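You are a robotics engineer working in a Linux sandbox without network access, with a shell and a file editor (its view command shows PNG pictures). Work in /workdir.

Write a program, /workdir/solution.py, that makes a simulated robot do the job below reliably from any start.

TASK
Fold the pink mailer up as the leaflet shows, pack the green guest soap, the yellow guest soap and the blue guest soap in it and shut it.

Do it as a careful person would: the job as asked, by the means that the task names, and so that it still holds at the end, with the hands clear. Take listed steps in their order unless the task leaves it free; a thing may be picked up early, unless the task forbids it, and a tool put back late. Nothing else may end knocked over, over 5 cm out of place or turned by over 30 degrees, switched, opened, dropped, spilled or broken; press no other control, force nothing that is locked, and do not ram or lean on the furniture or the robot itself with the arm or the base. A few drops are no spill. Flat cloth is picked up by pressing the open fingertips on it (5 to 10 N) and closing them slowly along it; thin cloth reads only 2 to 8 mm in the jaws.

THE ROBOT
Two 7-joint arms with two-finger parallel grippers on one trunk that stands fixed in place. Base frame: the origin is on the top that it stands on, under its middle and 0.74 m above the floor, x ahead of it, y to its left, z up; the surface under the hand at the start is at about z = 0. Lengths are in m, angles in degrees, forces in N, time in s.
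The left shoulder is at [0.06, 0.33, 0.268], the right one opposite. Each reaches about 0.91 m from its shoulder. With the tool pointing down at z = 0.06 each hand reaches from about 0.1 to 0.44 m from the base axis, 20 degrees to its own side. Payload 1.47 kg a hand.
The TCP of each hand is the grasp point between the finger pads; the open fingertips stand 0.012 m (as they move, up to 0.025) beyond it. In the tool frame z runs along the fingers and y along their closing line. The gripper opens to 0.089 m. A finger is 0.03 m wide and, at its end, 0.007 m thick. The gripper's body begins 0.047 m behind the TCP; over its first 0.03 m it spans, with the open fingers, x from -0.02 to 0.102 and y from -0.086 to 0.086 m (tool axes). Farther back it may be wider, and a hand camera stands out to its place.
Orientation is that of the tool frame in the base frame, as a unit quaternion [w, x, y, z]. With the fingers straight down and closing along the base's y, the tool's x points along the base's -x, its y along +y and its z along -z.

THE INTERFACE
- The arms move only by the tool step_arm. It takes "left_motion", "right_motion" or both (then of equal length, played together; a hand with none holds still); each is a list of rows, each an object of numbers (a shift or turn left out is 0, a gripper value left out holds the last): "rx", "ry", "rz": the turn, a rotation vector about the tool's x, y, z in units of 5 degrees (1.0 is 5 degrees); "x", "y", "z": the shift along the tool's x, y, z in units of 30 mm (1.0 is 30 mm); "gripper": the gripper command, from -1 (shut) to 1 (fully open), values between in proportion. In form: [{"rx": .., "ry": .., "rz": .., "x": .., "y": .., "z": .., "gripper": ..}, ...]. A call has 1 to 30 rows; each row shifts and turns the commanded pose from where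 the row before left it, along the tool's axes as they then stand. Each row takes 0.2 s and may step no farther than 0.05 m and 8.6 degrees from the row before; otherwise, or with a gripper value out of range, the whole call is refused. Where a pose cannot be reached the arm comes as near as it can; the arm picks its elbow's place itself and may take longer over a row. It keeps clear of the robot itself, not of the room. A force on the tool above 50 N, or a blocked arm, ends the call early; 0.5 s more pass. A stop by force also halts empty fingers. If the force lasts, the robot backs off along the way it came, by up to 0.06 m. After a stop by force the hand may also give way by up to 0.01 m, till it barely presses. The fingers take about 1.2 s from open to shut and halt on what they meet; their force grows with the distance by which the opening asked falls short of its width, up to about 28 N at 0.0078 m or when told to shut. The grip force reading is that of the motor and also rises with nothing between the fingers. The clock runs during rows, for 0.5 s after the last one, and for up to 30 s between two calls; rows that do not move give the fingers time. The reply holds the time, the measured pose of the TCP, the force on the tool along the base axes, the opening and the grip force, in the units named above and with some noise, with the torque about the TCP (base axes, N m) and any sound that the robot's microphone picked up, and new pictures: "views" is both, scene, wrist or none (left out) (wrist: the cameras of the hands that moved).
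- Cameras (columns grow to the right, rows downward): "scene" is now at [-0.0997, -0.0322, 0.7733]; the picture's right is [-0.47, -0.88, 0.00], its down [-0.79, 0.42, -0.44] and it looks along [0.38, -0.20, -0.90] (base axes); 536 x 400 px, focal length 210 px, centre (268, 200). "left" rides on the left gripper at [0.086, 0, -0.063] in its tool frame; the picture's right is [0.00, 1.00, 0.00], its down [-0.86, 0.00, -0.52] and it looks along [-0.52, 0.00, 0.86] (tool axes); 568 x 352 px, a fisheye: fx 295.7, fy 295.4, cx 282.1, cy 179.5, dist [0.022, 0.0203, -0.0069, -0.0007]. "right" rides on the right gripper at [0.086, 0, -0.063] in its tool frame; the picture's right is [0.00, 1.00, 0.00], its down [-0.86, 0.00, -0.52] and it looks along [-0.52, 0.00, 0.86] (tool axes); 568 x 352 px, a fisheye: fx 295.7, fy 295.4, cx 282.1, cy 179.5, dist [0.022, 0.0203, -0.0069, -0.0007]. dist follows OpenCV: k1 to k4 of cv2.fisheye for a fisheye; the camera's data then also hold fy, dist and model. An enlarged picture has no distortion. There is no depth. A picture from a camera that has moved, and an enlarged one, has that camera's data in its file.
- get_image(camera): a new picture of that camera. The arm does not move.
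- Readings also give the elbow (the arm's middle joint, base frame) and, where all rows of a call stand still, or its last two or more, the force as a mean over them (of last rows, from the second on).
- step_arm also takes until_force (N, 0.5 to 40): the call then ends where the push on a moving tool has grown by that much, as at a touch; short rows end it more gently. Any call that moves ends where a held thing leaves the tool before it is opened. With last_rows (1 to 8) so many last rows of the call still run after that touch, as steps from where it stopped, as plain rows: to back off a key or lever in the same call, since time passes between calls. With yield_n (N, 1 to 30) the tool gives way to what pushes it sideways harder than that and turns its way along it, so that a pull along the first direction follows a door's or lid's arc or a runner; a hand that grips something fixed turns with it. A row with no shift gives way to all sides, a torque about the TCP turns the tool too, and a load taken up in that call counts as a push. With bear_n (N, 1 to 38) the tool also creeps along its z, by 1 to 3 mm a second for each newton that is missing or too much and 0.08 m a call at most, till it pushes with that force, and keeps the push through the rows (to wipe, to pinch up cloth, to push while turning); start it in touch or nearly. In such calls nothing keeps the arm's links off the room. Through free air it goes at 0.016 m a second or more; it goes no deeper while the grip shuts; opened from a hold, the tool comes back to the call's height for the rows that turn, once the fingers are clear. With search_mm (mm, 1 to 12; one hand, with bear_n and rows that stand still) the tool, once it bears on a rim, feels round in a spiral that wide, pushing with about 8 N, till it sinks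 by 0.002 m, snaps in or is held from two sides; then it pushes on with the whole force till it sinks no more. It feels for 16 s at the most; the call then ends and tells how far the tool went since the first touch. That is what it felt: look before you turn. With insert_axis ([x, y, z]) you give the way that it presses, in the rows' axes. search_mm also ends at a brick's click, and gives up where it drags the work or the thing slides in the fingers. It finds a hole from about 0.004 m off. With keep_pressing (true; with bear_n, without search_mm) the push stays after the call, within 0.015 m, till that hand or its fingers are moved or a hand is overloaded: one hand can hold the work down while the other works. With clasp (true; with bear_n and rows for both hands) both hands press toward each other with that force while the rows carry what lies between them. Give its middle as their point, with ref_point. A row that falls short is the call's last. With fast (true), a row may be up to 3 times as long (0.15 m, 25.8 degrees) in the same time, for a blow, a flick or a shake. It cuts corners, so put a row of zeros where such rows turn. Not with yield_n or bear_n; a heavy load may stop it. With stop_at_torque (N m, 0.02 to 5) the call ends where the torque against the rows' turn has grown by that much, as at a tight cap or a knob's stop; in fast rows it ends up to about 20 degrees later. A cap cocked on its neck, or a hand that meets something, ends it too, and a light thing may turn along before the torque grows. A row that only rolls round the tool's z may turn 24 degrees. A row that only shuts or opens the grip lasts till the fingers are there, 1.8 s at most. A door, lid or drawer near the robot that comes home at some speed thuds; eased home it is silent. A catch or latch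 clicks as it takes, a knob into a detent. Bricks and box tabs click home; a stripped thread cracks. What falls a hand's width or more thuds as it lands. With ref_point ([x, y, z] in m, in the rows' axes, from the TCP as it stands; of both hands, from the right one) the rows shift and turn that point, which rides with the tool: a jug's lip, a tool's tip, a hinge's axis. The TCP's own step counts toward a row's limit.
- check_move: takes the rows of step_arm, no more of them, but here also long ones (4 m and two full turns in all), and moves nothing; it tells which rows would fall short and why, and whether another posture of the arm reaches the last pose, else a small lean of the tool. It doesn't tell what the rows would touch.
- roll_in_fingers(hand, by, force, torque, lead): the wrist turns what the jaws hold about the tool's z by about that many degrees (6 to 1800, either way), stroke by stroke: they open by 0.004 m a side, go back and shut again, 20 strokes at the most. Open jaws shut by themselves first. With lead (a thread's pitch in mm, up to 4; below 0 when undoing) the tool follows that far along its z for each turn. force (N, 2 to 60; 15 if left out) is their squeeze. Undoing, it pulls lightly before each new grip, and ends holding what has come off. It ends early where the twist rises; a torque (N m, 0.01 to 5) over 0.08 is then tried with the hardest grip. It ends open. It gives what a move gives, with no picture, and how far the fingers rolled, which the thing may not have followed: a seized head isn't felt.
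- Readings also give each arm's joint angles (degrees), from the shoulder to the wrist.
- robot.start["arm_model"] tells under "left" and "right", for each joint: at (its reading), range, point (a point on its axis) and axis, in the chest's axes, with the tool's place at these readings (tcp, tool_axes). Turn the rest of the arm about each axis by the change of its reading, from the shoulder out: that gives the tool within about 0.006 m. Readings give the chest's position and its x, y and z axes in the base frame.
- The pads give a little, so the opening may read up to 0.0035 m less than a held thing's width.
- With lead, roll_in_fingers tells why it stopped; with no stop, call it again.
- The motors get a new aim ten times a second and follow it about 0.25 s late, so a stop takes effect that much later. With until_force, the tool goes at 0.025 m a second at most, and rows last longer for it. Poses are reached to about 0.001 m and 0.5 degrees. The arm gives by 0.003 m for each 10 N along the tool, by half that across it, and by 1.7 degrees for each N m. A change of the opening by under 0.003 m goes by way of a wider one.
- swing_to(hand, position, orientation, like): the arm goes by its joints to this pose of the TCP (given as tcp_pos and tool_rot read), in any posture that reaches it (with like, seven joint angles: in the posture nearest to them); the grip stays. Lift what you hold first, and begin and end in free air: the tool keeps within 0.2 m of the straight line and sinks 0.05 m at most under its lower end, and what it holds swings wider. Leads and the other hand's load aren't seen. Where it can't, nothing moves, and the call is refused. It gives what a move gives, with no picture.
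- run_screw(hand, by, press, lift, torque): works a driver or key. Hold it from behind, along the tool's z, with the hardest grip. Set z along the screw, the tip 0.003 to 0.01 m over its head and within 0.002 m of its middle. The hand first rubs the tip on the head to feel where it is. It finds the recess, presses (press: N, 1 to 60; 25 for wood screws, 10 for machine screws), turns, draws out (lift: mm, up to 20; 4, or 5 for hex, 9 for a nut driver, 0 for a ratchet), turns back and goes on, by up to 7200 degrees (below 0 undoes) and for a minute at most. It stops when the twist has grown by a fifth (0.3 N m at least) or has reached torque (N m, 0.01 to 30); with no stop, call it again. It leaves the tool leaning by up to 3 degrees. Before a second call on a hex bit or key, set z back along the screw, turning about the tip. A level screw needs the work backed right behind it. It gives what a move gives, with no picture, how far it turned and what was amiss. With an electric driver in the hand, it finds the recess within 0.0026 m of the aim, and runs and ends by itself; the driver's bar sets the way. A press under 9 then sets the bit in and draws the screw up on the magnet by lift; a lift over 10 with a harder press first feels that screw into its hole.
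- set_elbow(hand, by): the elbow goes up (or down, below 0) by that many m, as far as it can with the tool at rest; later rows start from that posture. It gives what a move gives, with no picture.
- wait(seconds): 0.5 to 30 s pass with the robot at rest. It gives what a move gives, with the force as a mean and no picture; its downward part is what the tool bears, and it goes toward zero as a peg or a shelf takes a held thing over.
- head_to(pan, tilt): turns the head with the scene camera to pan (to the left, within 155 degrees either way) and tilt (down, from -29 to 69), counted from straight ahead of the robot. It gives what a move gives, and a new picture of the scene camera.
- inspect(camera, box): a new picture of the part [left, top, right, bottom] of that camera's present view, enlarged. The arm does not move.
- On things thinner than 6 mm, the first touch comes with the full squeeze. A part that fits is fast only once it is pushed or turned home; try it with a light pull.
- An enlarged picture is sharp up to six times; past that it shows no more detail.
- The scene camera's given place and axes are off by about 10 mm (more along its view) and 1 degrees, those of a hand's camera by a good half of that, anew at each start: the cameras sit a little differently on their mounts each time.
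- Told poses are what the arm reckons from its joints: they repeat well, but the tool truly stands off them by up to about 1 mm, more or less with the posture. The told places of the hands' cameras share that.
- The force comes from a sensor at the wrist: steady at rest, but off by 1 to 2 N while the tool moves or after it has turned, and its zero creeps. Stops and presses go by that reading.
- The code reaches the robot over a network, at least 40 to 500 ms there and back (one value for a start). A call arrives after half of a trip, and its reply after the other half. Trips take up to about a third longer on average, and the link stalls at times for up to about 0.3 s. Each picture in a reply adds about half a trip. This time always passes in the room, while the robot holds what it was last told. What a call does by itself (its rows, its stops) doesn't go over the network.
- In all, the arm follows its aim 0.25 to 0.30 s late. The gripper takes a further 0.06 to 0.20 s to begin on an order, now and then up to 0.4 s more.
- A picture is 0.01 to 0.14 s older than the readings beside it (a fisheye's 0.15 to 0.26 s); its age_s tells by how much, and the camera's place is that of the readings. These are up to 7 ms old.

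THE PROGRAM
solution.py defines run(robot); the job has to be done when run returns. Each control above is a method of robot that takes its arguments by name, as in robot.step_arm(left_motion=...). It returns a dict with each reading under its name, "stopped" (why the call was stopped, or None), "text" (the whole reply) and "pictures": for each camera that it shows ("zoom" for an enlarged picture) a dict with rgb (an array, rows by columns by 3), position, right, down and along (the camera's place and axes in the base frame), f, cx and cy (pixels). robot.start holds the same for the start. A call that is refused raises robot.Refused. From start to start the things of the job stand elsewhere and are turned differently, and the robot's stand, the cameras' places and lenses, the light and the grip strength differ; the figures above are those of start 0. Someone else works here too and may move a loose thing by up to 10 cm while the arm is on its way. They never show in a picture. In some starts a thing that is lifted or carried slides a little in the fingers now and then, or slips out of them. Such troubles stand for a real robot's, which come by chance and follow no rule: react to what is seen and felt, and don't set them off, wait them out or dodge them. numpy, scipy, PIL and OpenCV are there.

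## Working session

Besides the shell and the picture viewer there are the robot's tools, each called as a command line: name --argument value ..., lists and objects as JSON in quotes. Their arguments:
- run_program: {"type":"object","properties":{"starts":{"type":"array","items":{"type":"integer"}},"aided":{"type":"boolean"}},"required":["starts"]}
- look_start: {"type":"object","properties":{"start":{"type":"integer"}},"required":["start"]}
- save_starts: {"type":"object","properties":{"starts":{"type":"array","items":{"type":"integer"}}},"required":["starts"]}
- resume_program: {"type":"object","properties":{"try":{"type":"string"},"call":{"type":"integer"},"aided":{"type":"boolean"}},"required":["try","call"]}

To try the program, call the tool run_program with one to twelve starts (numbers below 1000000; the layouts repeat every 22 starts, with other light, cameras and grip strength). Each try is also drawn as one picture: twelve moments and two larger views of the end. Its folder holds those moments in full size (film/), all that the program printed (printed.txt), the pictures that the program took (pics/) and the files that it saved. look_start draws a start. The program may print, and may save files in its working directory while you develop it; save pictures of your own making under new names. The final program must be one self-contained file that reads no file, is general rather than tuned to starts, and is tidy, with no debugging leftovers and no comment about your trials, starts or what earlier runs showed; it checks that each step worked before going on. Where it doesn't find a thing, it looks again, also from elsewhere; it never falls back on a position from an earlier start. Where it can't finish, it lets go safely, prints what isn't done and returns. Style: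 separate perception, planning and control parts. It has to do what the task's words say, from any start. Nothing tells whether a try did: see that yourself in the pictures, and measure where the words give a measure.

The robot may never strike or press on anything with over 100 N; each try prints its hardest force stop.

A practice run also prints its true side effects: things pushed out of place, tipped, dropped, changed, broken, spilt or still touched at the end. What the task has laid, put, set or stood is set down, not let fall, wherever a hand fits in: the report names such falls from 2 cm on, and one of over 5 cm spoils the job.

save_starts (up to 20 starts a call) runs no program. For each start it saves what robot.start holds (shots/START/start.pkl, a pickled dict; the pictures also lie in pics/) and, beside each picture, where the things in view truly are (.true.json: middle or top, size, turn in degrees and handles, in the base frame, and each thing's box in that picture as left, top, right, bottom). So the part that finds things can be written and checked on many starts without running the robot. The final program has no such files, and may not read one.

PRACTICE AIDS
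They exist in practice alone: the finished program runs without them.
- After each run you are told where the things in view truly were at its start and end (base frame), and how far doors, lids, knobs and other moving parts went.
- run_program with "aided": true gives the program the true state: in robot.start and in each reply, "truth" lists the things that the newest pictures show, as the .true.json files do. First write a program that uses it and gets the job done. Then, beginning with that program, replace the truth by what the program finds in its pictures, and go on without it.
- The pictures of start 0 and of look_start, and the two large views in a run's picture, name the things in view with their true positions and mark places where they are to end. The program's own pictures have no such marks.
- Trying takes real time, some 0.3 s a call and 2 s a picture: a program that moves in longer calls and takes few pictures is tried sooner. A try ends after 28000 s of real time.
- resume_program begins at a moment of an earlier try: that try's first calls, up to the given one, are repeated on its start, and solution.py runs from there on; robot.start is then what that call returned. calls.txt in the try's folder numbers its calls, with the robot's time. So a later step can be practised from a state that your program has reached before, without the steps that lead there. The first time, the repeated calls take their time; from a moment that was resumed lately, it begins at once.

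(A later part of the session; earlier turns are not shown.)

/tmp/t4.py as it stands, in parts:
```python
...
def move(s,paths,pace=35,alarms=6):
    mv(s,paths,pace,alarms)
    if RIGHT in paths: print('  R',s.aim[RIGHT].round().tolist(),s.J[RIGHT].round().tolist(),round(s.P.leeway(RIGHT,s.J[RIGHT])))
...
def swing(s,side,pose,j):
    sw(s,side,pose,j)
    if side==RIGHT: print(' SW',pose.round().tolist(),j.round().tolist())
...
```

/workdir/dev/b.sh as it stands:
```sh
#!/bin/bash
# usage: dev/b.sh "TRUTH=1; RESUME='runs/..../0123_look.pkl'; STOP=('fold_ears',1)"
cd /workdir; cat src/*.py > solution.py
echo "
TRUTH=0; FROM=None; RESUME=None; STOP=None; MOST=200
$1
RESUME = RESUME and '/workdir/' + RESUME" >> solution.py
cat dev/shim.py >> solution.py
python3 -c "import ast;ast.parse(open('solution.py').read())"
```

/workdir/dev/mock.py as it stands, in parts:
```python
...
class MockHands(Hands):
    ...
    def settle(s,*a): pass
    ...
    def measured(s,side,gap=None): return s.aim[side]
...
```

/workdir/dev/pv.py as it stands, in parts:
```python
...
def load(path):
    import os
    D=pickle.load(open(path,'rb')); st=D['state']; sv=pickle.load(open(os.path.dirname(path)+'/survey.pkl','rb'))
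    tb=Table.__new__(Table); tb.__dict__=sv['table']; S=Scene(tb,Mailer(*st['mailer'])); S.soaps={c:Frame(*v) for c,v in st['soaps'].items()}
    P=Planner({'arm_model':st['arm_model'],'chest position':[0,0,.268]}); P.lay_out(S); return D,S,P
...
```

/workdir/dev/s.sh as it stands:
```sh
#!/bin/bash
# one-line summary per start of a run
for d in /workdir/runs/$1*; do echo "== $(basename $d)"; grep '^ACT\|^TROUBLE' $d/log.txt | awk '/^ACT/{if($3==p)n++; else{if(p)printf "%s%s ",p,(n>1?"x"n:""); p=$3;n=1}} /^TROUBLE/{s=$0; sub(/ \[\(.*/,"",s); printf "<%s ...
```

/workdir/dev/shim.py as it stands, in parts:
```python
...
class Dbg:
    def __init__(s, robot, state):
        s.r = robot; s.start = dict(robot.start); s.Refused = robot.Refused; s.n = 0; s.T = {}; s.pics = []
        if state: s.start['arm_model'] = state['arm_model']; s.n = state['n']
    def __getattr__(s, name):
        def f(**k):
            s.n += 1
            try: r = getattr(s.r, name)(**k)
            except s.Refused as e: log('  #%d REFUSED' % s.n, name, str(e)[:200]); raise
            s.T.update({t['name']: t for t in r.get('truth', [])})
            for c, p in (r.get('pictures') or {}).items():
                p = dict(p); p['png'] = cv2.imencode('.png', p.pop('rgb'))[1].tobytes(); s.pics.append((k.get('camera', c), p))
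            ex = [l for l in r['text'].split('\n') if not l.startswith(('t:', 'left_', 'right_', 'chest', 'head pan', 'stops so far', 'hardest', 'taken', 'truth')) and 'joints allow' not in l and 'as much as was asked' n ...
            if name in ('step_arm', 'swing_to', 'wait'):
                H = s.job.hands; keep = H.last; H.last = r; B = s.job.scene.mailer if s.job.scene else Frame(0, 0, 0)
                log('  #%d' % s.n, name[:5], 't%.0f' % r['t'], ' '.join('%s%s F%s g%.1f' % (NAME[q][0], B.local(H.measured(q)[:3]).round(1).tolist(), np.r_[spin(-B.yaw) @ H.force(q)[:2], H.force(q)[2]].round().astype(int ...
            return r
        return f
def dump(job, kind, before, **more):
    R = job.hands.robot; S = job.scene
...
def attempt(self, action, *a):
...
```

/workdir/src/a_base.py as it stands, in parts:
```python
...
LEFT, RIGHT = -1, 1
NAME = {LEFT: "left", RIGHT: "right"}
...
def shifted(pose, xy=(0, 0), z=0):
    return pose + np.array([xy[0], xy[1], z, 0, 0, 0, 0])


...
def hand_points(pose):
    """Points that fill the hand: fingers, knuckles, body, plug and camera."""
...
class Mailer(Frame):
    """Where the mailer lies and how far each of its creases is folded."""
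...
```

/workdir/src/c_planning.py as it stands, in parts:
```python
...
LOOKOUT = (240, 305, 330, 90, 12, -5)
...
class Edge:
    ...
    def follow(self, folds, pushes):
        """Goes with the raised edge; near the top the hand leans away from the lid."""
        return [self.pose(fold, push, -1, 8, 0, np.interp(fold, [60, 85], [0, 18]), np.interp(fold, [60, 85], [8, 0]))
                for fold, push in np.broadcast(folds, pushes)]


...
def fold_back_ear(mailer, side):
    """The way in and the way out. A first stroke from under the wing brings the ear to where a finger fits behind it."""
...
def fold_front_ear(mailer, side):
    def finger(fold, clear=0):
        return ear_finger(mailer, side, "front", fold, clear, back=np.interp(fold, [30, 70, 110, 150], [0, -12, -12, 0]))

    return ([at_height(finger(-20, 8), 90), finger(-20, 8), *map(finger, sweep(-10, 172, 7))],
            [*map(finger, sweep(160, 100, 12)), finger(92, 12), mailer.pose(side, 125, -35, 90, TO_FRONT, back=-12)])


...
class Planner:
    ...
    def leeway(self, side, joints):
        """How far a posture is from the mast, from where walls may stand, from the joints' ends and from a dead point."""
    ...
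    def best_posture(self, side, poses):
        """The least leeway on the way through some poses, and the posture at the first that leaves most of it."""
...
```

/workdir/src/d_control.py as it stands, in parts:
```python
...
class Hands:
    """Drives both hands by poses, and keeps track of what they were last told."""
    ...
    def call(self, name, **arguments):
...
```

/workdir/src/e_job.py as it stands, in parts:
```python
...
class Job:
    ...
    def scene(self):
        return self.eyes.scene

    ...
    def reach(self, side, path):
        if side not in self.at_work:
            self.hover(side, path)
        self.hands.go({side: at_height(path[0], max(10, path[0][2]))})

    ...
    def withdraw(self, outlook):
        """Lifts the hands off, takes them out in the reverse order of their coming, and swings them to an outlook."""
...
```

```bash
cd /workdir; dev/s.sh 088 4 | cut -c1-400 | grep -v "^park_one\|^<park_one" ; for s in 3 14 7; do grep -m2 "short\|reach" runs/088_start$s/log.txt | cut -c1-420; done
```

```text
== 088_start0
survey park_onex2 clasp raise_lid clasp stand_lid lift_front f_front f_back f_ears lift_side lock_side f_ears lift_side lock_side <pack_next: stopped in row 30 (right hand): the held thing left the tool; the comm> pack_nextx2 pack_nextx2 f_wing f_wing bend_tuck f_tuck f_lid tuck_in press_lid
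== 088_start12
survey park_one claspx2 raise_lid clasp stand_lid lift_front f_front
#70 the right forearm leant on something, up to 18 N
#169 the right forearm leant on something, up to 32 N
#170 the right forearm leant on something, up to 30 N
#239 the right forearm leant on something, up to 21 N | stopped in row 10 (right hand): the arm was blocked (f
== 088_start14
survey <park_one: a pose is out of reach> <park_one: a pose is out of reach> <park_one: a pose is out of reach> <park_one: a pose is out of reach> <park_one: a pose is out of reach> <park_one: a pose is out of reach> <park_one: a pose is out of reach> <park_one: a pose is out of reach> <park_one: a pose is out of reach> <park_one: a pose is out of reach> <park_one: a pose is out of reach> <park_on
#33 right hand out of reach, approached as far as the arm can: row 18 (row 18: the arm would meet the other ar
#44 right hand out of reach, approached as far as the arm can: row 18 (row 18: the arm would meet the other ar
#55 right hand out of reach, approached as far as the arm can: row 18 (row 18: the arm would meet the other ar
#66 right hand out of reach, approached as far as the arm can: row 18 (row 18: the arm would meet the other ar
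== 088_start19
survey <clasp: stopped in row 5 (right hand): the force on the tool passed its limit > <clasp: stopped in row 7 (right hand): the force on the tool passed its limit > <clasp: stopped in row 7 (right hand): the force on the tool passed its limit > <clasp: stopped in row 4 (left hand): the force on the tool passed its limit a> <clasp: stopped in row 3 (left hand): the force on the tool passed its li
#43 stopped in row 5 (right hand): the force on the tool passed its limit at 50 N (the readings are from after
#64 stopped in row 7 (right hand): the force on the tool passed its limit at 50 N (the readings are from after
#85 stopped in row 7 (right hand): the force on the tool passed its limit at 50 N (the readings are from after
#106 stopped in row 4 (left hand): the force on the tool passed its limit at 50 N (the readings are from after
== 088_start3
survey <park_one: a pose is out of reach> <park_one: a pose is out of reach> <park_one: a pose is out of reach> <park_one: a pose is out of reach> <park_one: a pose is out of reach> <park_one: a pose is out of reach> <park_one: a pose is out of reach> <park_one: a pose is out of reach> <park_one: a pose is out of reach> <park_one: a pose is out of reach> <park_one: a pose is out of reach> <park_on
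#34 right hand out of reach, approached as far as the arm can: row 5 (row 5: the arm would meet the robot's bo
#47 right hand out of reach, approached as far as the arm can: row 5 (row 5: the arm would meet the robot's bo
#60 right hand out of reach, approached as far as the arm can: row 5 (row 5: the arm would meet the robot's bo
#73 right hand out of reach, approached as far as the arm can: row 5 (row 5: the arm would meet the robot's bo
== 088_start5
survey park_one <clasp: stopped in row 4 (right hand): the force on the tool passed its limit > claspx5 raise_lid clasp stand_lid lift_front f_front f_back <f_ears: the mailer is no longer where it was> f_ears <f_ears: a pose is out of reach> f_ears
#90 stopped in row 4 (right hand): the force on the tool passed its limit at 50 N (the readings are from after
#416 left hand out of reach, approached as far as the arm can: row 25 (row 25: the arm would meet the robot's 
#417 left hand out of reach, approached as far as the arm can: row 2 (row 2: the arm would meet the robot's bo
#418 left hand out of reach, approached as far as the arm can: row 1 (row 1: the arm would meet the robot's bo
== 088_start7
survey <park_one: a pose is out of reach> <park_one: a pose is out of reach> <park_one: a pose is out of reach> <park_one: a pose is out of reach> <park_one: the fingers did not close on the soap> <park_one: stopped in row 1 (left hand): the arm was blocked; the commanded pose > park_onex6
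#33 right hand out of reach, approached as far as the arm can: row 20 (row 20: the arm would meet the other ar
#44 right hand out of reach, approached as far as the arm can: row 20 (row 20: the arm would meet the other ar
#55 right hand out of reach, approached as far as the arm can: row 20 (row 20: the arm would meet the other ar
#66 right hand out of reach, approached as far as the arm can: row 20 (row 20: the arm would meet the other ar
== 088_start9
survey park_one clasp raise_lid clasp stand_lid lift_front f_front f_back <f_ears: stopped in row 4 (right hand): the arm was blocked (forearm on somethi> f_ears
#285 the right forearm leant on something, up to 135 N | stopped in row 4 (right hand): the arm was blocked (f
#286 the right forearm leant on something, up to 23 N | stopped in row 8 (right hand): the arm was blocked; th
#287 the right forearm leant on something, up to 46 N | stopped in row 4 (right hand): the arm was blocked (fo
  #34 step_ t55 l[62.1,-161.9,329.9] F[0,0,1] g0.0 r[-448.7,1.4,83.7] F[0,0,0] g66.5 right hand out of reach, approached as far as the arm can: row 5 (row 5: the arm would meet the robot's body; short by 0.007 m and 0.0 degrees)
TROUBLE a pose is out of reach [('park_one', 1785), ('move_soap', 1808), ('reach', 1603), ('go', 1411), ('move', 1394)]
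  #33 step_ t85 l[307.8,-237.0,329.6] F[1,1,0] g0.0 r[265.1,-36.1,249.6] F[0,0,0] g88.4 right hand out of reach, approached as far as the arm can: row 18 (row 18: the arm would meet the other arm; short by 0.01 m and 1.0 degrees)
TROUBLE a pose is out of reach [('park_one', 1785), ('move_soap', 1808), ('reach', 1602), ('hover', 1598), ('move', 1394)]
  #33 step_ t86 l[289.1,-253.7,329.7] F[0,-1,0] g0.0 r[247.8,26.6,250.2] F[0,0,0] g88.7 right hand out of reach, approached as far as the arm can: row 20 (row 20: the arm would meet the other arm; short by 0.024 m and 3.0 degrees)
TROUBLE a pose is out of reach [('park_one', 1785), ('move_soap', 1808), ('reach', 1602), ('hover', 1598), ('move', 1394)]
```

```bash
cd /workdir && ls runs/088_start9 | grep -v "_look\|_confirm"; sed -n '283,286p' runs/088_start9/calls.txt | cut -c1-500; grep -h "leant" runs/*/log.txt runs/*/printed.txt -l; for s in 9 12 19 7; do echo == $s; grep SURVEY runs/088_start$s/log.txt; grep "leant" runs/088_start$s/log.txt | cut -c1-200; done
```

```text
calls.txt
film
film.png
log.txt
pics
printed.txt
solution.py
survey.pkl
283 624.4 s step_arm
284 625.2 s step_arm
285 629.3 s step_arm
286 631.5 s step_arm
runs/088_start12/log.txt
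runs/088_start19/log.txt
runs/088_start7/log.txt
runs/088_start9/log.txt
runs/004_start8/printed.txt
runs/062_start12/printed.txt
runs/062_start5/printed.txt
runs/062_start9/printed.txt
runs/086_start16/printed.txt
== 9
SURVEY (111,151,264.7)  [ -28. -508.] [624. 812.]
  #285 step_ t629 l[-75.6,-19.0,3.0] F[1,-1,3] g88.8 r[168.9,87.6,59.7] F[0,0,0] g0.0 the right forearm leant on something, up to 135 N | stopped in row 4 (right hand): the arm was blocked (forearm on
  #286 step_ t632 l[-76.4,-19.3,3.2] F[1,-1,1] g88.8 r[167.8,87.0,107.9] F[1,1,1] g0.0 the right forearm leant on something, up to 23 N | stopped in row 8 (right hand): the arm was blocked; the comman
  #287 step_ t634 l[-76.3,-19.1,3.3] F[0,-1,0] g88.8 r[166.3,85.3,115.5] F[1,0,1] g0.0 the right forearm leant on something, up to 46 N | stopped in row 4 (right hand): the arm was blocked (forearm on
== 12
SURVEY (156,151,301.3)  [ -28. -416.] [628. 904.]
  #70 step_ t133 l[-6.4,169.8,249.2] F[1,1,-2] g0.0 r[461.0,-73.1,248.2] F[0,0,-1] g0.0 the right forearm leant on something, up to 18 N
  #169 step_ t355 l[-181.9,147.0,249.7] F[0,0,0] g0.0 r[205.0,7.0,248.5] F[0,0,0] g0.0 the right forearm leant on something, up to 32 N
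  #170 step_ t359 l[-181.9,147.1,249.7] F[0,0,0] g0.0 r[378.5,146.7,250.3] F[0,0,-1] g0.0 the right forearm leant on something, up to 30 N
  #239 step_ t537 l[-269.6,95.1,249.8] F[0,1,0] g0.0 r[47.6,12.2,123.6] F[0,0,0] g88.8 the right forearm leant on something, up to 21 N | stopped in row 10 (right hand): the arm was blocked (forearm o
  #240 step_ t538 l[-269.4,95.2,249.9] F[0,1,0] g0.0 r[48.9,11.1,129.4] F[-1,0,0] g88.8 the right forearm leant on something, up to 56 N | stopped in row 4 (right hand): the arm was blocked (forearm o
== 19
SURVEY (211,-78,102.3)  [-272. -756.] [380. 560.]
  #416 step_ t845 l[-272.8,96.4,250.5] F[1,1,0] g88.9 r[266.5,98.9,249.8] F[-1,-1,-1] g0.0 the left forearm leant on something, up to 103 N | stopped in row 14 (left hand): the arm was blocked (forear
== 7
SURVEY (165,-118,109.9)  [-316. -808.] [332. 508.]
  #98 step_ t303 l[270.1,-10.8,72.2] F[0,0,0] g88.7 r[-162.5,-90.4,330.4] F[0,0,0] g0.0 the left forearm leant on something, up to 35 N | stopped in row 1 (left hand): the arm was blocked; the command
  #99 step_ t304 l[273.5,-11.7,74.6] F[0,-1,-1] g88.7 r[-162.4,-90.4,330.4] F[0,0,0] g0.0 the left forearm leant on something, up to 56 N | stopped in row 4 (left hand): the arm was blocked (forearm o
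  #100 step_ t306 l[267.7,-7.8,76.1] F[0,-1,0] g88.7 r[-162.4,-90.3,330.4] F[0,0,0] g0.0 the left forearm leant on something, up to 54 N | stopped in row 3 (left hand): the arm was blocked (forearm on
```

View /workdir/runs/088_start9/film.png

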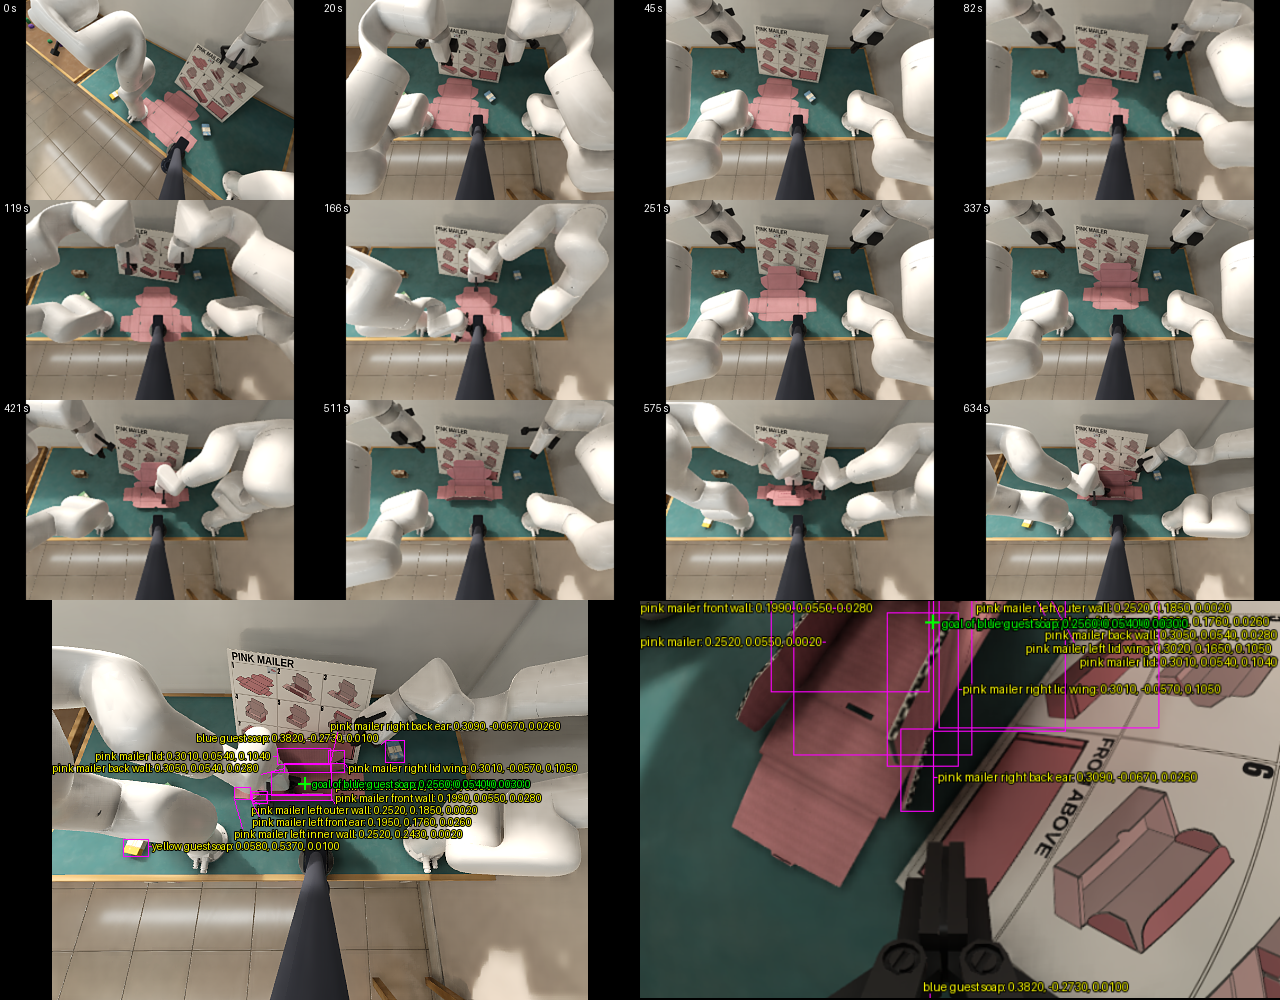

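```bash
cd /workdir && (timeout 550 python3 dev/mock.py 9 2>&1 | cut -c1-150 | head -16 > /tmp/o1.txt &  timeout 550 python3 dev/mock.py 12 | cut -c1-150 | head -16 > /tmp/o2.txt; wait); cat /tmp/o1.txt /tmp/o2.txt; python3 - <<'EOF'
import pickle,numpy as np
s=pickle.load(open('/workdir/shots/9/start.pkl','rb'))
m=s['arm_model']['right']
for k in m: print(k,np.round(m[k],4).tolist())
print([k for k in s])
EOF
```

```text
survey     (111,151,-95) 0s m364/-356 Sl185/-356 Sr202/2 Sl310 Sr151 Sl151 Sr250 Sl303 Sr338
park_one   (111,151,-95) 1s Sr380 m208 Sr380
clasp      (46,10,-90) 0s Sl379 m391 Sr356 m84 Sl389 Sr375
raise_lid  (46,10,-90) 0s Sl379 m258 Sr335 m81 Sl399 Sr379
clasp      (168,100,-90) 0s Sl380 m278 Sr252 m98 Sl375 Sr373
stand_lid  (168,100,-90) 0s Sr377 m271 Sl324 m82 Sl366 Sr377
carry      (240,15,-90) 0s Sr380 m24 Sr380
lift_front (240,15,-90) 0s Sl380 m277 Sr284 m16 Sl410 Sr380
fold_front (240,15,-90) 0s Sr377 m165/-18 Sl253 m13 Sl380 Sr378
carry      (255,55,-90) 0s Sr380 m83 Sr380
fold_back  (255,55,-90) 0s Sr375 m302 Sl336 m71 Sl392 Sr375
fold_ears  (255,55,-90) 1s Sl377 m262 Sr334 m9 Sl371 Sr380
lift_side  (255,55,-90) 0s Sl377 m262 Sr344 m84 Sl398 Sr380
lock_side  (255,55,-90) 1s Sl377 m262 Sr340 m14 Sl370 Sr380
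carry      (255,-55,-90) 0s Sr377 m204 Sr376
fold_ears  (255,-55,-90) 1s Sr376 m309 Sl339 m67 Sl394 Sr375
survey     (156,151,-59) 0s m371/-356 Sl192/-355 Sr208/2 Sl310 Sr151 Sl151 Sr250 Sl303 Sr338
park_one   (156,151,-59) 1s Sr375 m156 Sr380
clasp      (119,61,-80) 3s Sl380 m417 Sr422 m181/-4 Sl426 Sr379
clasp      (100,10,-90) 0s Sl374 m353 Sr321 m84 Sl392 Sr374
raise_lid  (100,10,-90) 1s Sl379 m271 Sr334 m81 Sl340 Sr340
clasp      (190,100,-90) 0s Sl380 m276 Sr244 m98 Sl387 Sr373
stand_lid  (190,100,-90) 0s Sr368 m265 Sl311 m82 Sl370 Sr371
carry      (240,15,-90) 0s Sl380 m129 Sl380
lift_front (240,15,-90) 0s Sl380 m277 Sr223 m-25 Sl321 Sr321
fold_front (240,15,-90) 0s Sr377 m165/-18 Sl253 m13 Sl380 Sr378
carry      (255,55,-90) 0s Sl380 m128 Sl380
fold_back  (255,55,-90) 0s Sr375 m302 Sl336 m71 Sl392 Sr375
fold_ears  (255,55,-90) 1s Sl377 m262 Sr334 m9/5 Sl371 Sr374
lift_side  (255,55,-90) 0s Sl377 m262 Sr339 m84 Sl398 Sr375
lock_side  (255,55,-90) 1s Sl377 m262 Sr333 m14 Sl349 Sr349
carry      (255,-55,-90) 0s Sr368 m204 Sr373
at [31.1, 10.47, 10.78, 92.5, -2.0, 77.18, -137.83]
range [[-175.0, 175.0], [-116.0, 118.0], [-175.0, 175.0], [-3.0, 181.0], [-175.0, 175.0], [-95.0, 178.0], [-175.0, 175.0]]
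point [[0.06, -0.33, 0.0], [0.06, -0.33, 0.0], [0.1056, -0.3025, 0.2882], [0.1439, -0.2679, 0.2788], [0.4061, -0.0343, 0.2786], [0.4061, -0.0343, 0.2786], [0.4625, 0.0167, 0.1816]]
axis [[0.0, 0.0, 1.0], [-0.5165, 0.8563, 0.0], [0.1556, 0.0938, 0.9834], [-0.6649, 0.7462, 0.034], [0.7231, 0.6544, -0.2212], [-0.671, 0.7415, 0.0], [0.0005, 0.0004, -1.0]]Traceback (most recent call last):
  File "<stdin>", line 4, in <module>
    return _wrapfunc(a, 'round', decimals=decimals, out=out)
    return _wrapit(obj, method, *args, **kwds)
    result = getattr(arr, method)(*args, **kwds)
numpy._core._exceptions._UFuncOutputCastingError: Cannot cast ufunc 'multiply' output from dtype('float64') to dtype('bool') with casting rule 'same_kind'
```

```bash
cd /workdir && python3 - <<'EOF'
s=open('dev/shim.py').read()
s=s.replace("""            s.n += 1
            try: r = getattr""","""            s.n += 1; prev = s.job.hands.last
            try: r = getattr""")
s=s.replace("""            return r
        return f
def dump""","""                joints_log(s, name, k, prev, r)
            return r
        return f
JLOG = open('joints.txt', 'w'); ROWS = {LEFT: [], RIGHT: []}
_row = Hands._row
def row(self, side, pose): ROWS[side].append(pose); return _row(self, side, pose)
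Hands._row = row
def joints_log(s, name, k, prev, r):
    P = s.job.planner; out = []
    for q in NAME:
        now = np.array(r[NAME[q] + '_joint angles']); j = None
        if name == 'swing_to' and k['hand'] == NAME[q]: j = np.array(k['like'])
        if name == 'step_arm' and ROWS[q]:
            j = np.array(prev[NAME[q] + '_joint angles']); rows = ROWS[q]
            if r['stopped'] or 'short by' in r['text']:
                m = re.search(r'row (\\d+)', r['text']); H = s.job.hands; keep = H.last; H.last = r; rows = rows[:int(m.group(1)) - 1 if m else 0] + [H.measured(q)]; H.last = keep
            for p in rows[::-1][::2][::-1]: j = j if j is None else P.arms[q].follow(j, p)
        ROWS[q] = []
        if j is not None: out.append('%s %s lee %.0f err %.0f' % (NAME[q][0], now.round(1).tolist(), P.leeway(q, now), abs(j - now).max()) + (' pred %s' % j.round().tolist() if abs(j - now).max() > 4 else ''))
    print('#%d' % s.n, s.act, name[:5], ' | '.join(out), 'LEANT' * ('leant' in r['text']), file=JLOG, flush=True)
def dump""")
s=s.replace("s.T = {}; s.pics = []\n        if state","s.T = {}; s.pics = []; s.act = ''\n        if state")
open('dev/shim.py','w').write(s)
EOF
cat > /tmp/m.py <<'EOF'
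def main(J):
    J.attempt(J.survey); H=J.hands; P=J.planner; R=H.robot; side=-P.lead; T=J.scene.table
    print('table',T.low,T.high,'side',side)
    # wall touch with a leaning shut hand
    lim = P.low[1] if side==RIGHT else P.high[1]
    for x in (330,):
        pose=np.array([x,lim+side*45,300,90*side,0,side*50,0.])
        H.swing(side,pose,P.best_posture(side,[pose])[1]); H.settle(side)
        rows=[H._row(side,shifted(pose,(0,-side*5*k))) for k in range(1,26)]
        r=H.call('step_arm',**{NAME[side]+'_motion':rows},until_force=3); m=H.measured(side); H.aim[side]=m
        pts=hand_points(m); print('wall',r['stopped'],m.round(1),(-side*pts[:,1]).max().round(1)); H.move({side:pose})
    J.withdraw(LOOKOUT)
    M=Mailer(*P.stations[side].xy,-90,{'front':87,'back':87,'lid':8}); strokes=fold_back_ear(M,side),fold_front_ear(M,side)
    path=[p for s in strokes for q in s for p in q]
    try: J.reach(side,path)
    except Trouble as e: print(e)
    print(H.last[NAME[side]+'_joint angles'],H.last[NAME[side]+'_elbow'])
EOF
dev/b.sh "MOST=100
$(cat /tmp/m.py)"
```

```text
(no output)
```

run_program --starts '[9,12,19,7]' --aided true

```text
start 9: the program ran to its end; ended at 66 s after 38 calls; force stops 0; side effects: none; picture: runs/089_start9/film.png
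truly, at the start (base frame, m): pink mailer middle [0.11, 0.151, 0.002], turned -95.0 degrees; green guest soap middle [0.214, 0.475, 0.01], turned -135.0 degrees; pink mailer inside top [0.114, 0.15, 0.003], turned -95.0 degrees; yellow guest soap middle [0.058, 0.537, 0.01], turned -12.0 degrees; blue guest soap middle [0.22, -0.076, 0.01], turned -143.0 degrees; mailer leaflet middle [0.456, 0.052, 0.133], turned -100.0 degrees; pink mailer tuck flap middle [0.336, 0.13, 0.002], turned to -0.0 degrees (shut 90.0, open 0.0); pink mailer right lid wing middle [0.254, 0.026, 0.002], turned to 0.0 degrees (shut 90.0, open 0.0); pink mailer lid middle [0.264, 0.136, 0.002], turned to -0.0 degrees (shut 90.0, open 0.0); pink mailer right back ear middle [0.175, 0.022, 0.002], turned to 0.0 degrees (shut 90.0, open 0.0); pink mailer left lid wing middle [0.275, 0.247, 0.002], turned to 0.0 degrees (shut 90.0, open 0.0); pink mailer back wall middle [0.188, 0.143, 0.002], turned to -0.0 degrees (shut 90.0, open 0.0); coffee soap bar middle [0.378, 0.53, 0.029], turned -92.0 degrees
truly, at the end (base frame, m): pink mailer middle [0.11, 0.151, 0.002], turned -95.0 degrees; green guest soap middle [0.214, 0.475, 0.01], turned -135.0 degrees; pink mailer inside top [0.114, 0.15, 0.003], turned -95.0 degrees; yellow guest soap middle [0.058, 0.537, 0.01], turned -12.0 degrees; blue guest soap middle [0.22, -0.076, 0.01], turned -143.0 degrees; pink mailer right lid wing middle [0.254, 0.026, 0.002], turned to 0.0 degrees (shut 90.0, open 0.0); mailer leaflet middle [0.462, 0.054, 0.133], turned -99.0 degrees; pink mailer right back ear middle [0.175, 0.022, 0.002], turned to 0.0 degrees (shut 90.0, open 0.0); pink mailer tuck flap middle [0.336, 0.13, 0.002], turned to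 -0.0 degrees (shut 90.0, open 0.0); pink mailer right inner wall middle [0.093, -0.037, 0.002], turned to 0.0 degrees (shut 90.0, open 0.0); pink mailer right wall top middle [0.095, -0.008, 0.002], turned to 0.0 degrees (shut 90.0, open 0.0); pink mailer lid middle [0.264, 0.136, 0.002], turned to -0.0 degrees (shut 90.0, open 0.0); pink mailer right outer wall middle [0.098, 0.021, 0.002], turned to -0.0 degrees (shut 90.0, open 0.0); pink mailer back wall middle [0.188, 0.143, 0.002], turned to -0.0 degrees (shut 90.0, open 0.0); pink mailer left lid wing middle [0.275, 0.247, 0.002], turned to 0.0 degrees (shut 90.0, open 0.0); pink mailer left back ear middle [0.198, 0.265, 0.002], turned to 0.0 degrees (shut 90.0, open 0.0)
truly, parts that move: pink mailer tuck flap turns from 90 (shut) to 0 (open) degrees: -0 at the start, -0 to -0 on the way, -0 at the end; pink mailer right lid wing turns from 90 (shut) to 0 (open) degrees: 0 at the start, 0 to 0 on the way, 0 at the end; pink mailer lid turns from 90 (shut) to 0 (open) degrees: -0 at the start, -0 to -0 on the way, -0 at the end; pink mailer right back ear turns from 90 (shut) to 0 (open) degrees: 0 at the start, 0 to 0 on the way, 0 at the end; pink mailer left lid wing turns from 90 (shut) to 0 (open) degrees: 0 at the start, 0 to 0 on the way, 0 at the end; pink mailer back wall turns from 90 (shut) to 0 (open) degrees: -0 at the start, -0 to -0 on the way, -0 at the end; pink mailer left back ear turns from 90 (shut) to 0 (open) degrees: 0 at the start, 0 to 0 on the way, 0 at the end; pink mailer left inner wall turns from 90 (shut) to 0 (open) degrees: 0 at the start, 0 to 0 on the way, 0 at the end
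table [ -28. -508.] [624. 808.] side 1
wall stopped in row 23 (right hand): the force on the tool changed by as much as was asked; the commanded pose now lies on the row's line, as far along as the tool got [ 330.  -590.4  300.4   90.     0.2   49.9    0. ] 600.1
[39.0, -4.8, -21.4, 154.6, 59.8, 43.7, -152.2] [0.091, -0.3302, 0.5642]
The mailer is folded, packed and shut.

start 12: the program ran to its end; ended at 69 s after 38 calls; force stops 0; side effects: none; picture: runs/089_start12/film.png
truly, at the start (base frame, m): pink mailer middle [0.155, 0.151, 0.002], turned -59.0 degrees; green guest soap middle [0.233, 0.556, 0.01], turned -136.0 degrees; pink mailer inside top [0.159, 0.153, 0.003], turned -59.0 degrees; yellow guest soap middle [0.13, 0.664, 0.01], turned 79.0 degrees; blue guest soap middle [0.348, -0.021, 0.01], turned -76.0 degrees; mailer leaflet middle [0.511, 0.195, 0.133], turned -91.0 degrees; pink mailer right lid wing middle [0.346, 0.138, 0.002], turned to 0.0 degrees (shut 90.0, open 0.0); pink mailer right back ear middle [0.284, 0.087, 0.002], turned to 0.0 degrees (shut 90.0, open 0.0); pink mailer right inner wall middle [0.254, -0.01, 0.002], turned to 0.0 degrees (shut 90.0, open 0.0); pink mailer right wall top middle [0.239, 0.015, 0.002], turned to 0.0 degrees (shut 90.0, open 0.0); pink mailer right outer wall middle [0.223, 0.04, 0.002], turned to -0.0 degrees (shut 90.0, open 0.0); pink mailer lid middle [0.287, 0.232, 0.002], turned to -0.0 degrees (shut 90.0, open 0.0); pink mailer tuck flap middle [0.349, 0.27, 0.002], turned to -0.0 degrees (shut 90.0, open 0.0); pink mailer back wall middle [0.222, 0.192, 0.002], turned to -0.0 degrees (shut 90.0, open 0.0); pink mailer right front ear middle [0.154, 0.007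, 0.002], turned to -0.0 degrees (shut 90.0, open 0.0); coffee soap bar middle [0.378, 0.63, 0.029], turned -92.0 degrees
truly, at the end (base frame, m): pink mailer middle [0.155, 0.151, 0.002], turned -59.0 degrees; green guest soap middle [0.233, 0.556, 0.01], turned -136.0 degrees; pink mailer inside top [0.159, 0.153, 0.003], turned -59.0 degrees; yellow guest soap middle [0.13, 0.664, 0.01], turned 79.0 degrees; blue guest soap middle [0.348, -0.021, 0.01], turned -76.0 degrees; pink mailer right inner wall middle [0.254, -0.01, 0.002], turned to 0.0 degrees (shut 90.0, open 0.0); pink mailer right wall top middle [0.239, 0.015, 0.002], turned to 0.0 degrees (shut 90.0, open 0.0); pink mailer right outer wall middle [0.223, 0.04, 0.002], turned to -0.0 degrees (shut 90.0, open 0.0); pink mailer right back ear middle [0.284, 0.087, 0.002], turned to 0.0 degrees (shut 90.0, open 0.0); pink mailer right front ear middle [0.154, 0.007, 0.002], turned to -0.0 degrees (shut 90.0, open 0.0); pink mailer right lid wing middle [0.346, 0.138, 0.002], turned to 0.0 degrees (shut 90.0, open 0.0); mailer leaflet middle [0.511, 0.195, 0.133], turned -91.0 degrees; pink mailer back wall middle [0.222, 0.192, 0.002], turned to -0.0 degrees (shut 90.0, open 0.0); pink mailer lid middle [0.287, 0.232, 0.002], turned to -0.0 degrees (shut 90.0, open 0.0); pink mailer tuck flap middle [0.349, 0.27, 0.002], turned to -0.0 degrees (shut 90.0, open 0.0); pink mailer front wall middle [0.089, 0.111, 0.002], turned to 0.0 degrees (shut 90.0, open 0.0)
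truly, parts that move: pink mailer right lid wing turns from 90 (shut) to 0 (open) degrees: 0 at the start, 0 to 0 on the way, 0 at the end; pink mailer right back ear turns from 90 (shut) to 0 (open) degrees: 0 at the start, 0 to 0 on the way, 0 at the end; pink mailer right inner wall turns from 90 (shut) to 0 (open) degrees: 0 at the start, 0 to 0 on the way, 0 at the end; pink mailer right wall top turns from 90 (shut) to 0 (open) degrees: 0 at the start, 0 to 0 on the way, 0 at the end; pink mailer right outer wall turns from 90 (shut) to 0 (open) degrees: -0 at the start, -0 to -0 on the way, -0 at the end; pink mailer lid turns from 90 (shut) to 0 (open) degrees: -0 at the start, -0 to -0 on the way, -0 at the end; pink mailer tuck flap turns from 90 (shut) to 0 (open) degrees: -0 at the start, -0 to -0 on the way, -0 at the end; pink mailer back wall turns from 90 (shut) to 0 (open) degrees: -0 at the start, -0 to -0 on the way, -0 at the end
table [ -28. -412.] [628. 904.] side 1
wall stopped in row 22 (right hand): the force on the tool changed by as much as was asked; the commanded pose now lies on the row's line, as far along as the tool got [ 329.5 -490.6  299.8   89.9    0.    50.     0. ] 500.2
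[-24.9, -5.8, 42.5, 154.0, 64.5, 48.3, -155.2] [0.0829, -0.3019, 0.5631]
The mailer is folded, packed and shut.

start 19: the program ran to its end; ended at 68 s after 38 calls; force stops 0; side effects: none; picture: runs/089_start19/film.png
truly, at the start (base frame, m): pink mailer middle [0.211, -0.078, 0.002], turned 102.0 degrees; green guest soap middle [0.201, -0.417, 0.01], turned -145.0 degrees; pink mailer inside top [0.207, -0.078, 0.003], turned 102.0 degrees; yellow guest soap middle [0.29, -0.405, 0.01], turned 84.0 degrees; blue guest soap middle [0.225, 0.336, 0.01], turned 30.0 degrees; pink mailer front wall middle [0.287, -0.061, 0.002], turned to 0.0 degrees (shut 90.0, open 0.0); pink mailer left front ear middle [0.313, -0.18, 0.002], turned to -0.0 degrees (shut 90.0, open 0.0); pink mailer right front ear middle [0.26, 0.058, 0.002], turned to -0.0 degrees (shut 90.0, open 0.0); pink mailer left outer wall middle [0.239, -0.204, 0.002], turned to -0.0 degrees (shut 90.0, open 0.0); pink mailer left wall top middle [0.246, -0.234, 0.002], turned to -0.0 degrees (shut 90.0, open 0.0); pink mailer left inner wall middle [0.252, -0.262, 0.002], turned to 0.0 degrees (shut 90.0, open 0.0); pink mailer right outer wall middle [0.183, 0.049, 0.002], turned to -0.0 degrees (shut 90.0, open 0.0); pink mailer right wall top middle [0.177, 0.079, 0.002], turned to 0.0 degrees (shut 90.0, open 0.0); coffee soap bar middle [-0.028, -0.48, 0.029], turned 88.0 degrees; pink mailer back wall middle [0.135, -0.094, 0.002], turned to -0.0 degrees (shut 90.0, open 0.0); pink mailer right inner wall middle [0.171, 0.107, 0.002], turned to 0.0 degrees (shut 90.0, open 0.0)
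truly, at the end (base frame, m): pink mailer middle [0.211, -0.078, 0.002], turned 102.0 degrees; green guest soap middle [0.201, -0.417, 0.01], turned -145.0 degrees; pink mailer inside top [0.207, -0.078, 0.003], turned 102.0 degrees; yellow guest soap middle [0.29, -0.405, 0.01], turned 84.0 degrees; blue guest soap middle [0.225, 0.336, 0.01], turned 30.0 degrees; pink mailer right front ear middle [0.26, 0.058, 0.002], turned to -0.0 degrees (shut 90.0, open 0.0); pink mailer right wall top middle [0.177, 0.079, 0.002], turned to 0.0 degrees (shut 90.0, open 0.0); pink mailer right inner wall middle [0.171, 0.107, 0.002], turned to 0.0 degrees (shut 90.0, open 0.0); pink mailer right outer wall middle [0.183, 0.049, 0.002], turned to -0.0 degrees (shut 90.0, open 0.0); pink mailer front wall middle [0.287, -0.061, 0.002], turned to 0.0 degrees (shut 90.0, open 0.0); pink mailer right back ear middle [0.11, 0.025, 0.002], turned to 0.0 degrees (shut 90.0, open 0.0); pink mailer back wall middle [0.135, -0.094, 0.002], turned to -0.0 degrees (shut 90.0, open 0.0); pink mailer left front ear middle [0.313, -0.18, 0.002], turned to -0.0 degrees (shut 90.0, open 0.0); pink mailer right lid wing middle [0.036, -0.003, 0.002], turned to 0.0 degrees (shut 90.0, open 0.0); pink mailer left inner wall middle [0.252, -0.262, 0.002], turned to 0.0 degrees (shut 90.0, open 0.0); pink mailer left outer wall middle [0.239, -0.204, 0.002], turned to -0.0 degrees (shut 90.0, open 0.0)
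truly, parts that move: pink mailer front wall turns from 90 (shut) to 0 (open) degrees: 0 at the start, 0 to 0 on the way, 0 at the end; pink mailer left front ear turns from 90 (shut) to 0 (open) degrees: -0 at the start, -0 to -0 on the way, -0 at the end; pink mailer right front ear turns from 90 (shut) to 0 (open) degrees: -0 at the start, -0 to -0 on the way, -0 at the end; pink mailer left outer wall turns from 90 (shut) to 0 (open) degrees: -0 at the start, -0 to -0 on the way, -0 at the end; pink mailer left wall top turns from 90 (shut) to 0 (open) degrees: -0 at the start, -0 to -0 on the way, -0 at the end; pink mailer left inner wall turns from 90 (shut) to 0 (open) degrees: 0 at the start, 0 to 0 on the way, 0 at the end; pink mailer right outer wall turns from 90 (shut) to 0 (open) degrees: -0 at the start, -0 to -0 on the way, -0 at the end; pink mailer right wall top turns from 90 (shut) to 0 (open) degrees: 0 at the start, 0 to 0 on the way, 0 at the end
table [-276. -756.] [380. 560.] side -1
wall stopped in row 22 (left hand): the force on the tool changed by as much as was asked; the commanded pose now lies on the row's line, as far along as the tool got [330.5 640.7 300.7 -90.    0.1 -49.9   0. ] 650.3
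[39.1, -4.8, -21.6, 154.6, 60.1, 43.8, -152.7] [0.0908, 0.3299, 0.5642]
The mailer is folded, packed and shut.

start 7: the program ran to its end; ended at 70 s after 38 calls; force stops 0; side effects: none; picture: runs/089_start7/film.png
truly, at the start (base frame, m): pink mailer middle [0.164, -0.118, 0.002], turned 110.0 degrees; green guest soap middle [0.057, -0.512, 0.01], turned 124.0 degrees; pink mailer inside top [0.16, -0.12, 0.003], turned 110.0 degrees; yellow guest soap middle [0.176, -0.514, 0.01], turned -63.0 degrees; blue guest soap middle [0.002, 0.12, 0.01], turned -82.0 degrees; pink mailer front wall middle [0.237, -0.092, 0.002], turned to 0.0 degrees (shut 90.0, open 0.0); pink mailer left front ear middle [0.277, -0.207, 0.002], turned to -0.0 degrees (shut 90.0, open 0.0); coffee soap bar middle [-0.078, -0.53, 0.029], turned 88.0 degrees; pink mailer right front ear middle [0.194, 0.023, 0.002], turned to -0.0 degrees (shut 90.0, open 0.0); pink mailer left outer wall middle [0.208, -0.241, 0.002], turned to -0.0 degrees (shut 90.0, open 0.0); pink mailer left wall top middle [0.218, -0.269, 0.002], turned to -0.0 degrees (shut 90.0, open 0.0); pink mailer left inner wall middle [0.228, -0.296, 0.002], turned to 0.0 degrees (shut 90.0, open 0.0); pink mailer right outer wall middle [0.12, 0.004, 0.002], turned to -0.0 degrees (shut 90.0, open 0.0); pink mailer right wall top middle [0.11, 0.032, 0.002], turned to 0.0 degrees (shut 90.0, open 0.0); pink mailer left back ear middle [0.133, -0.259, 0.002], turned to 0.0 degrees (shut 90.0, open 0.0); pink mailer back wall middle [0.09, -0.145, 0.002], turned to -0.0 degrees (shut 90.0, open 0.0)
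truly, at the end (base frame, m): pink mailer middle [0.164, -0.118, 0.002], turned 110.0 degrees; green guest soap middle [0.057, -0.512, 0.01], turned 124.0 degrees; pink mailer inside top [0.16, -0.12, 0.003], turned 110.0 degrees; yellow guest soap middle [0.176, -0.514, 0.01], turned -63.0 degrees; blue guest soap middle [0.002, 0.12, 0.01], turned -82.0 degrees; pink mailer right front ear middle [0.194, 0.023, 0.002], turned to -0.0 degrees (shut 90.0, open 0.0); pink mailer front wall middle [0.237, -0.092, 0.002], turned to 0.0 degrees (shut 90.0, open 0.0); pink mailer right wall top middle [0.11, 0.032, 0.002], turned to 0.0 degrees (shut 90.0, open 0.0); pink mailer right inner wall middle [0.1, 0.059, 0.002], turned to 0.0 degrees (shut 90.0, open 0.0); pink mailer right outer wall middle [0.12, 0.004, 0.002], turned to -0.0 degrees (shut 90.0, open 0.0); pink mailer right back ear middle [0.05, -0.03, 0.002], turned to 0.0 degrees (shut 90.0, open 0.0); pink mailer left front ear middle [0.277, -0.207, 0.002], turned to -0.0 degrees (shut 90.0, open 0.0); pink mailer left wall top middle [0.218, -0.269, 0.002], turned to -0.0 degrees (shut 90.0, open 0.0); pink mailer left inner wall middle [0.228, -0.296, 0.002], turned to 0.0 degrees (shut 90.0, open 0.0); pink mailer left outer wall middle [0.208, -0.241, 0.002], turned to -0.0 degrees (shut 90.0, open 0.0); pink mailer back wall middle [0.09, -0.145, 0.002], turned to -0.0 degrees (shut 90.0, open 0.0)
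truly, parts that move: pink mailer front wall turns from 90 (shut) to 0 (open) degrees: 0 at the start, 0 to 0 on the way, 0 at the end; pink mailer left front ear turns from 90 (shut) to 0 (open) degrees: -0 at the start, -0 to -0 on the way, -0 at the end; pink mailer right front ear turns from 90 (shut) to 0 (open) degrees: -0 at the start, -0 to -0 on the way, -0 at the end; pink mailer left outer wall turns from 90 (shut) to 0 (open) degrees: -0 at the start, -0 to -0 on the way, -0 at the end; pink mailer left wall top turns from 90 (shut) to 0 (open) degrees: -0 at the start, -0 to -0 on the way, -0 at the end; pink mailer left inner wall turns from 90 (shut) to 0 (open) degrees: 0 at the start, 0 to 0 on the way, 0 at the end; pink mailer right outer wall turns from 90 (shut) to 0 (open) degrees: -0 at the start, -0 to -0 on the way, -0 at the end; pink mailer right wall top turns from 90 (shut) to 0 (open) degrees: 0 at the start, 0 to 0 on the way, 0 at the end
table [-320. -808.] [332. 508.] side -1
wall stopped in row 23 (left hand): the force on the tool changed by as much as was asked; the commanded pose now lies on the row's line, as far along as the tool got [330.5 590.2 300.7 -89.9  -0.  -49.9   0. ] 599.9
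[38.9, -4.7, -21.4, 154.6, 60.2, 43.7, -152.5] [0.091, 0.3291, 0.5641]
The mailer is folded, packed and shut.
```

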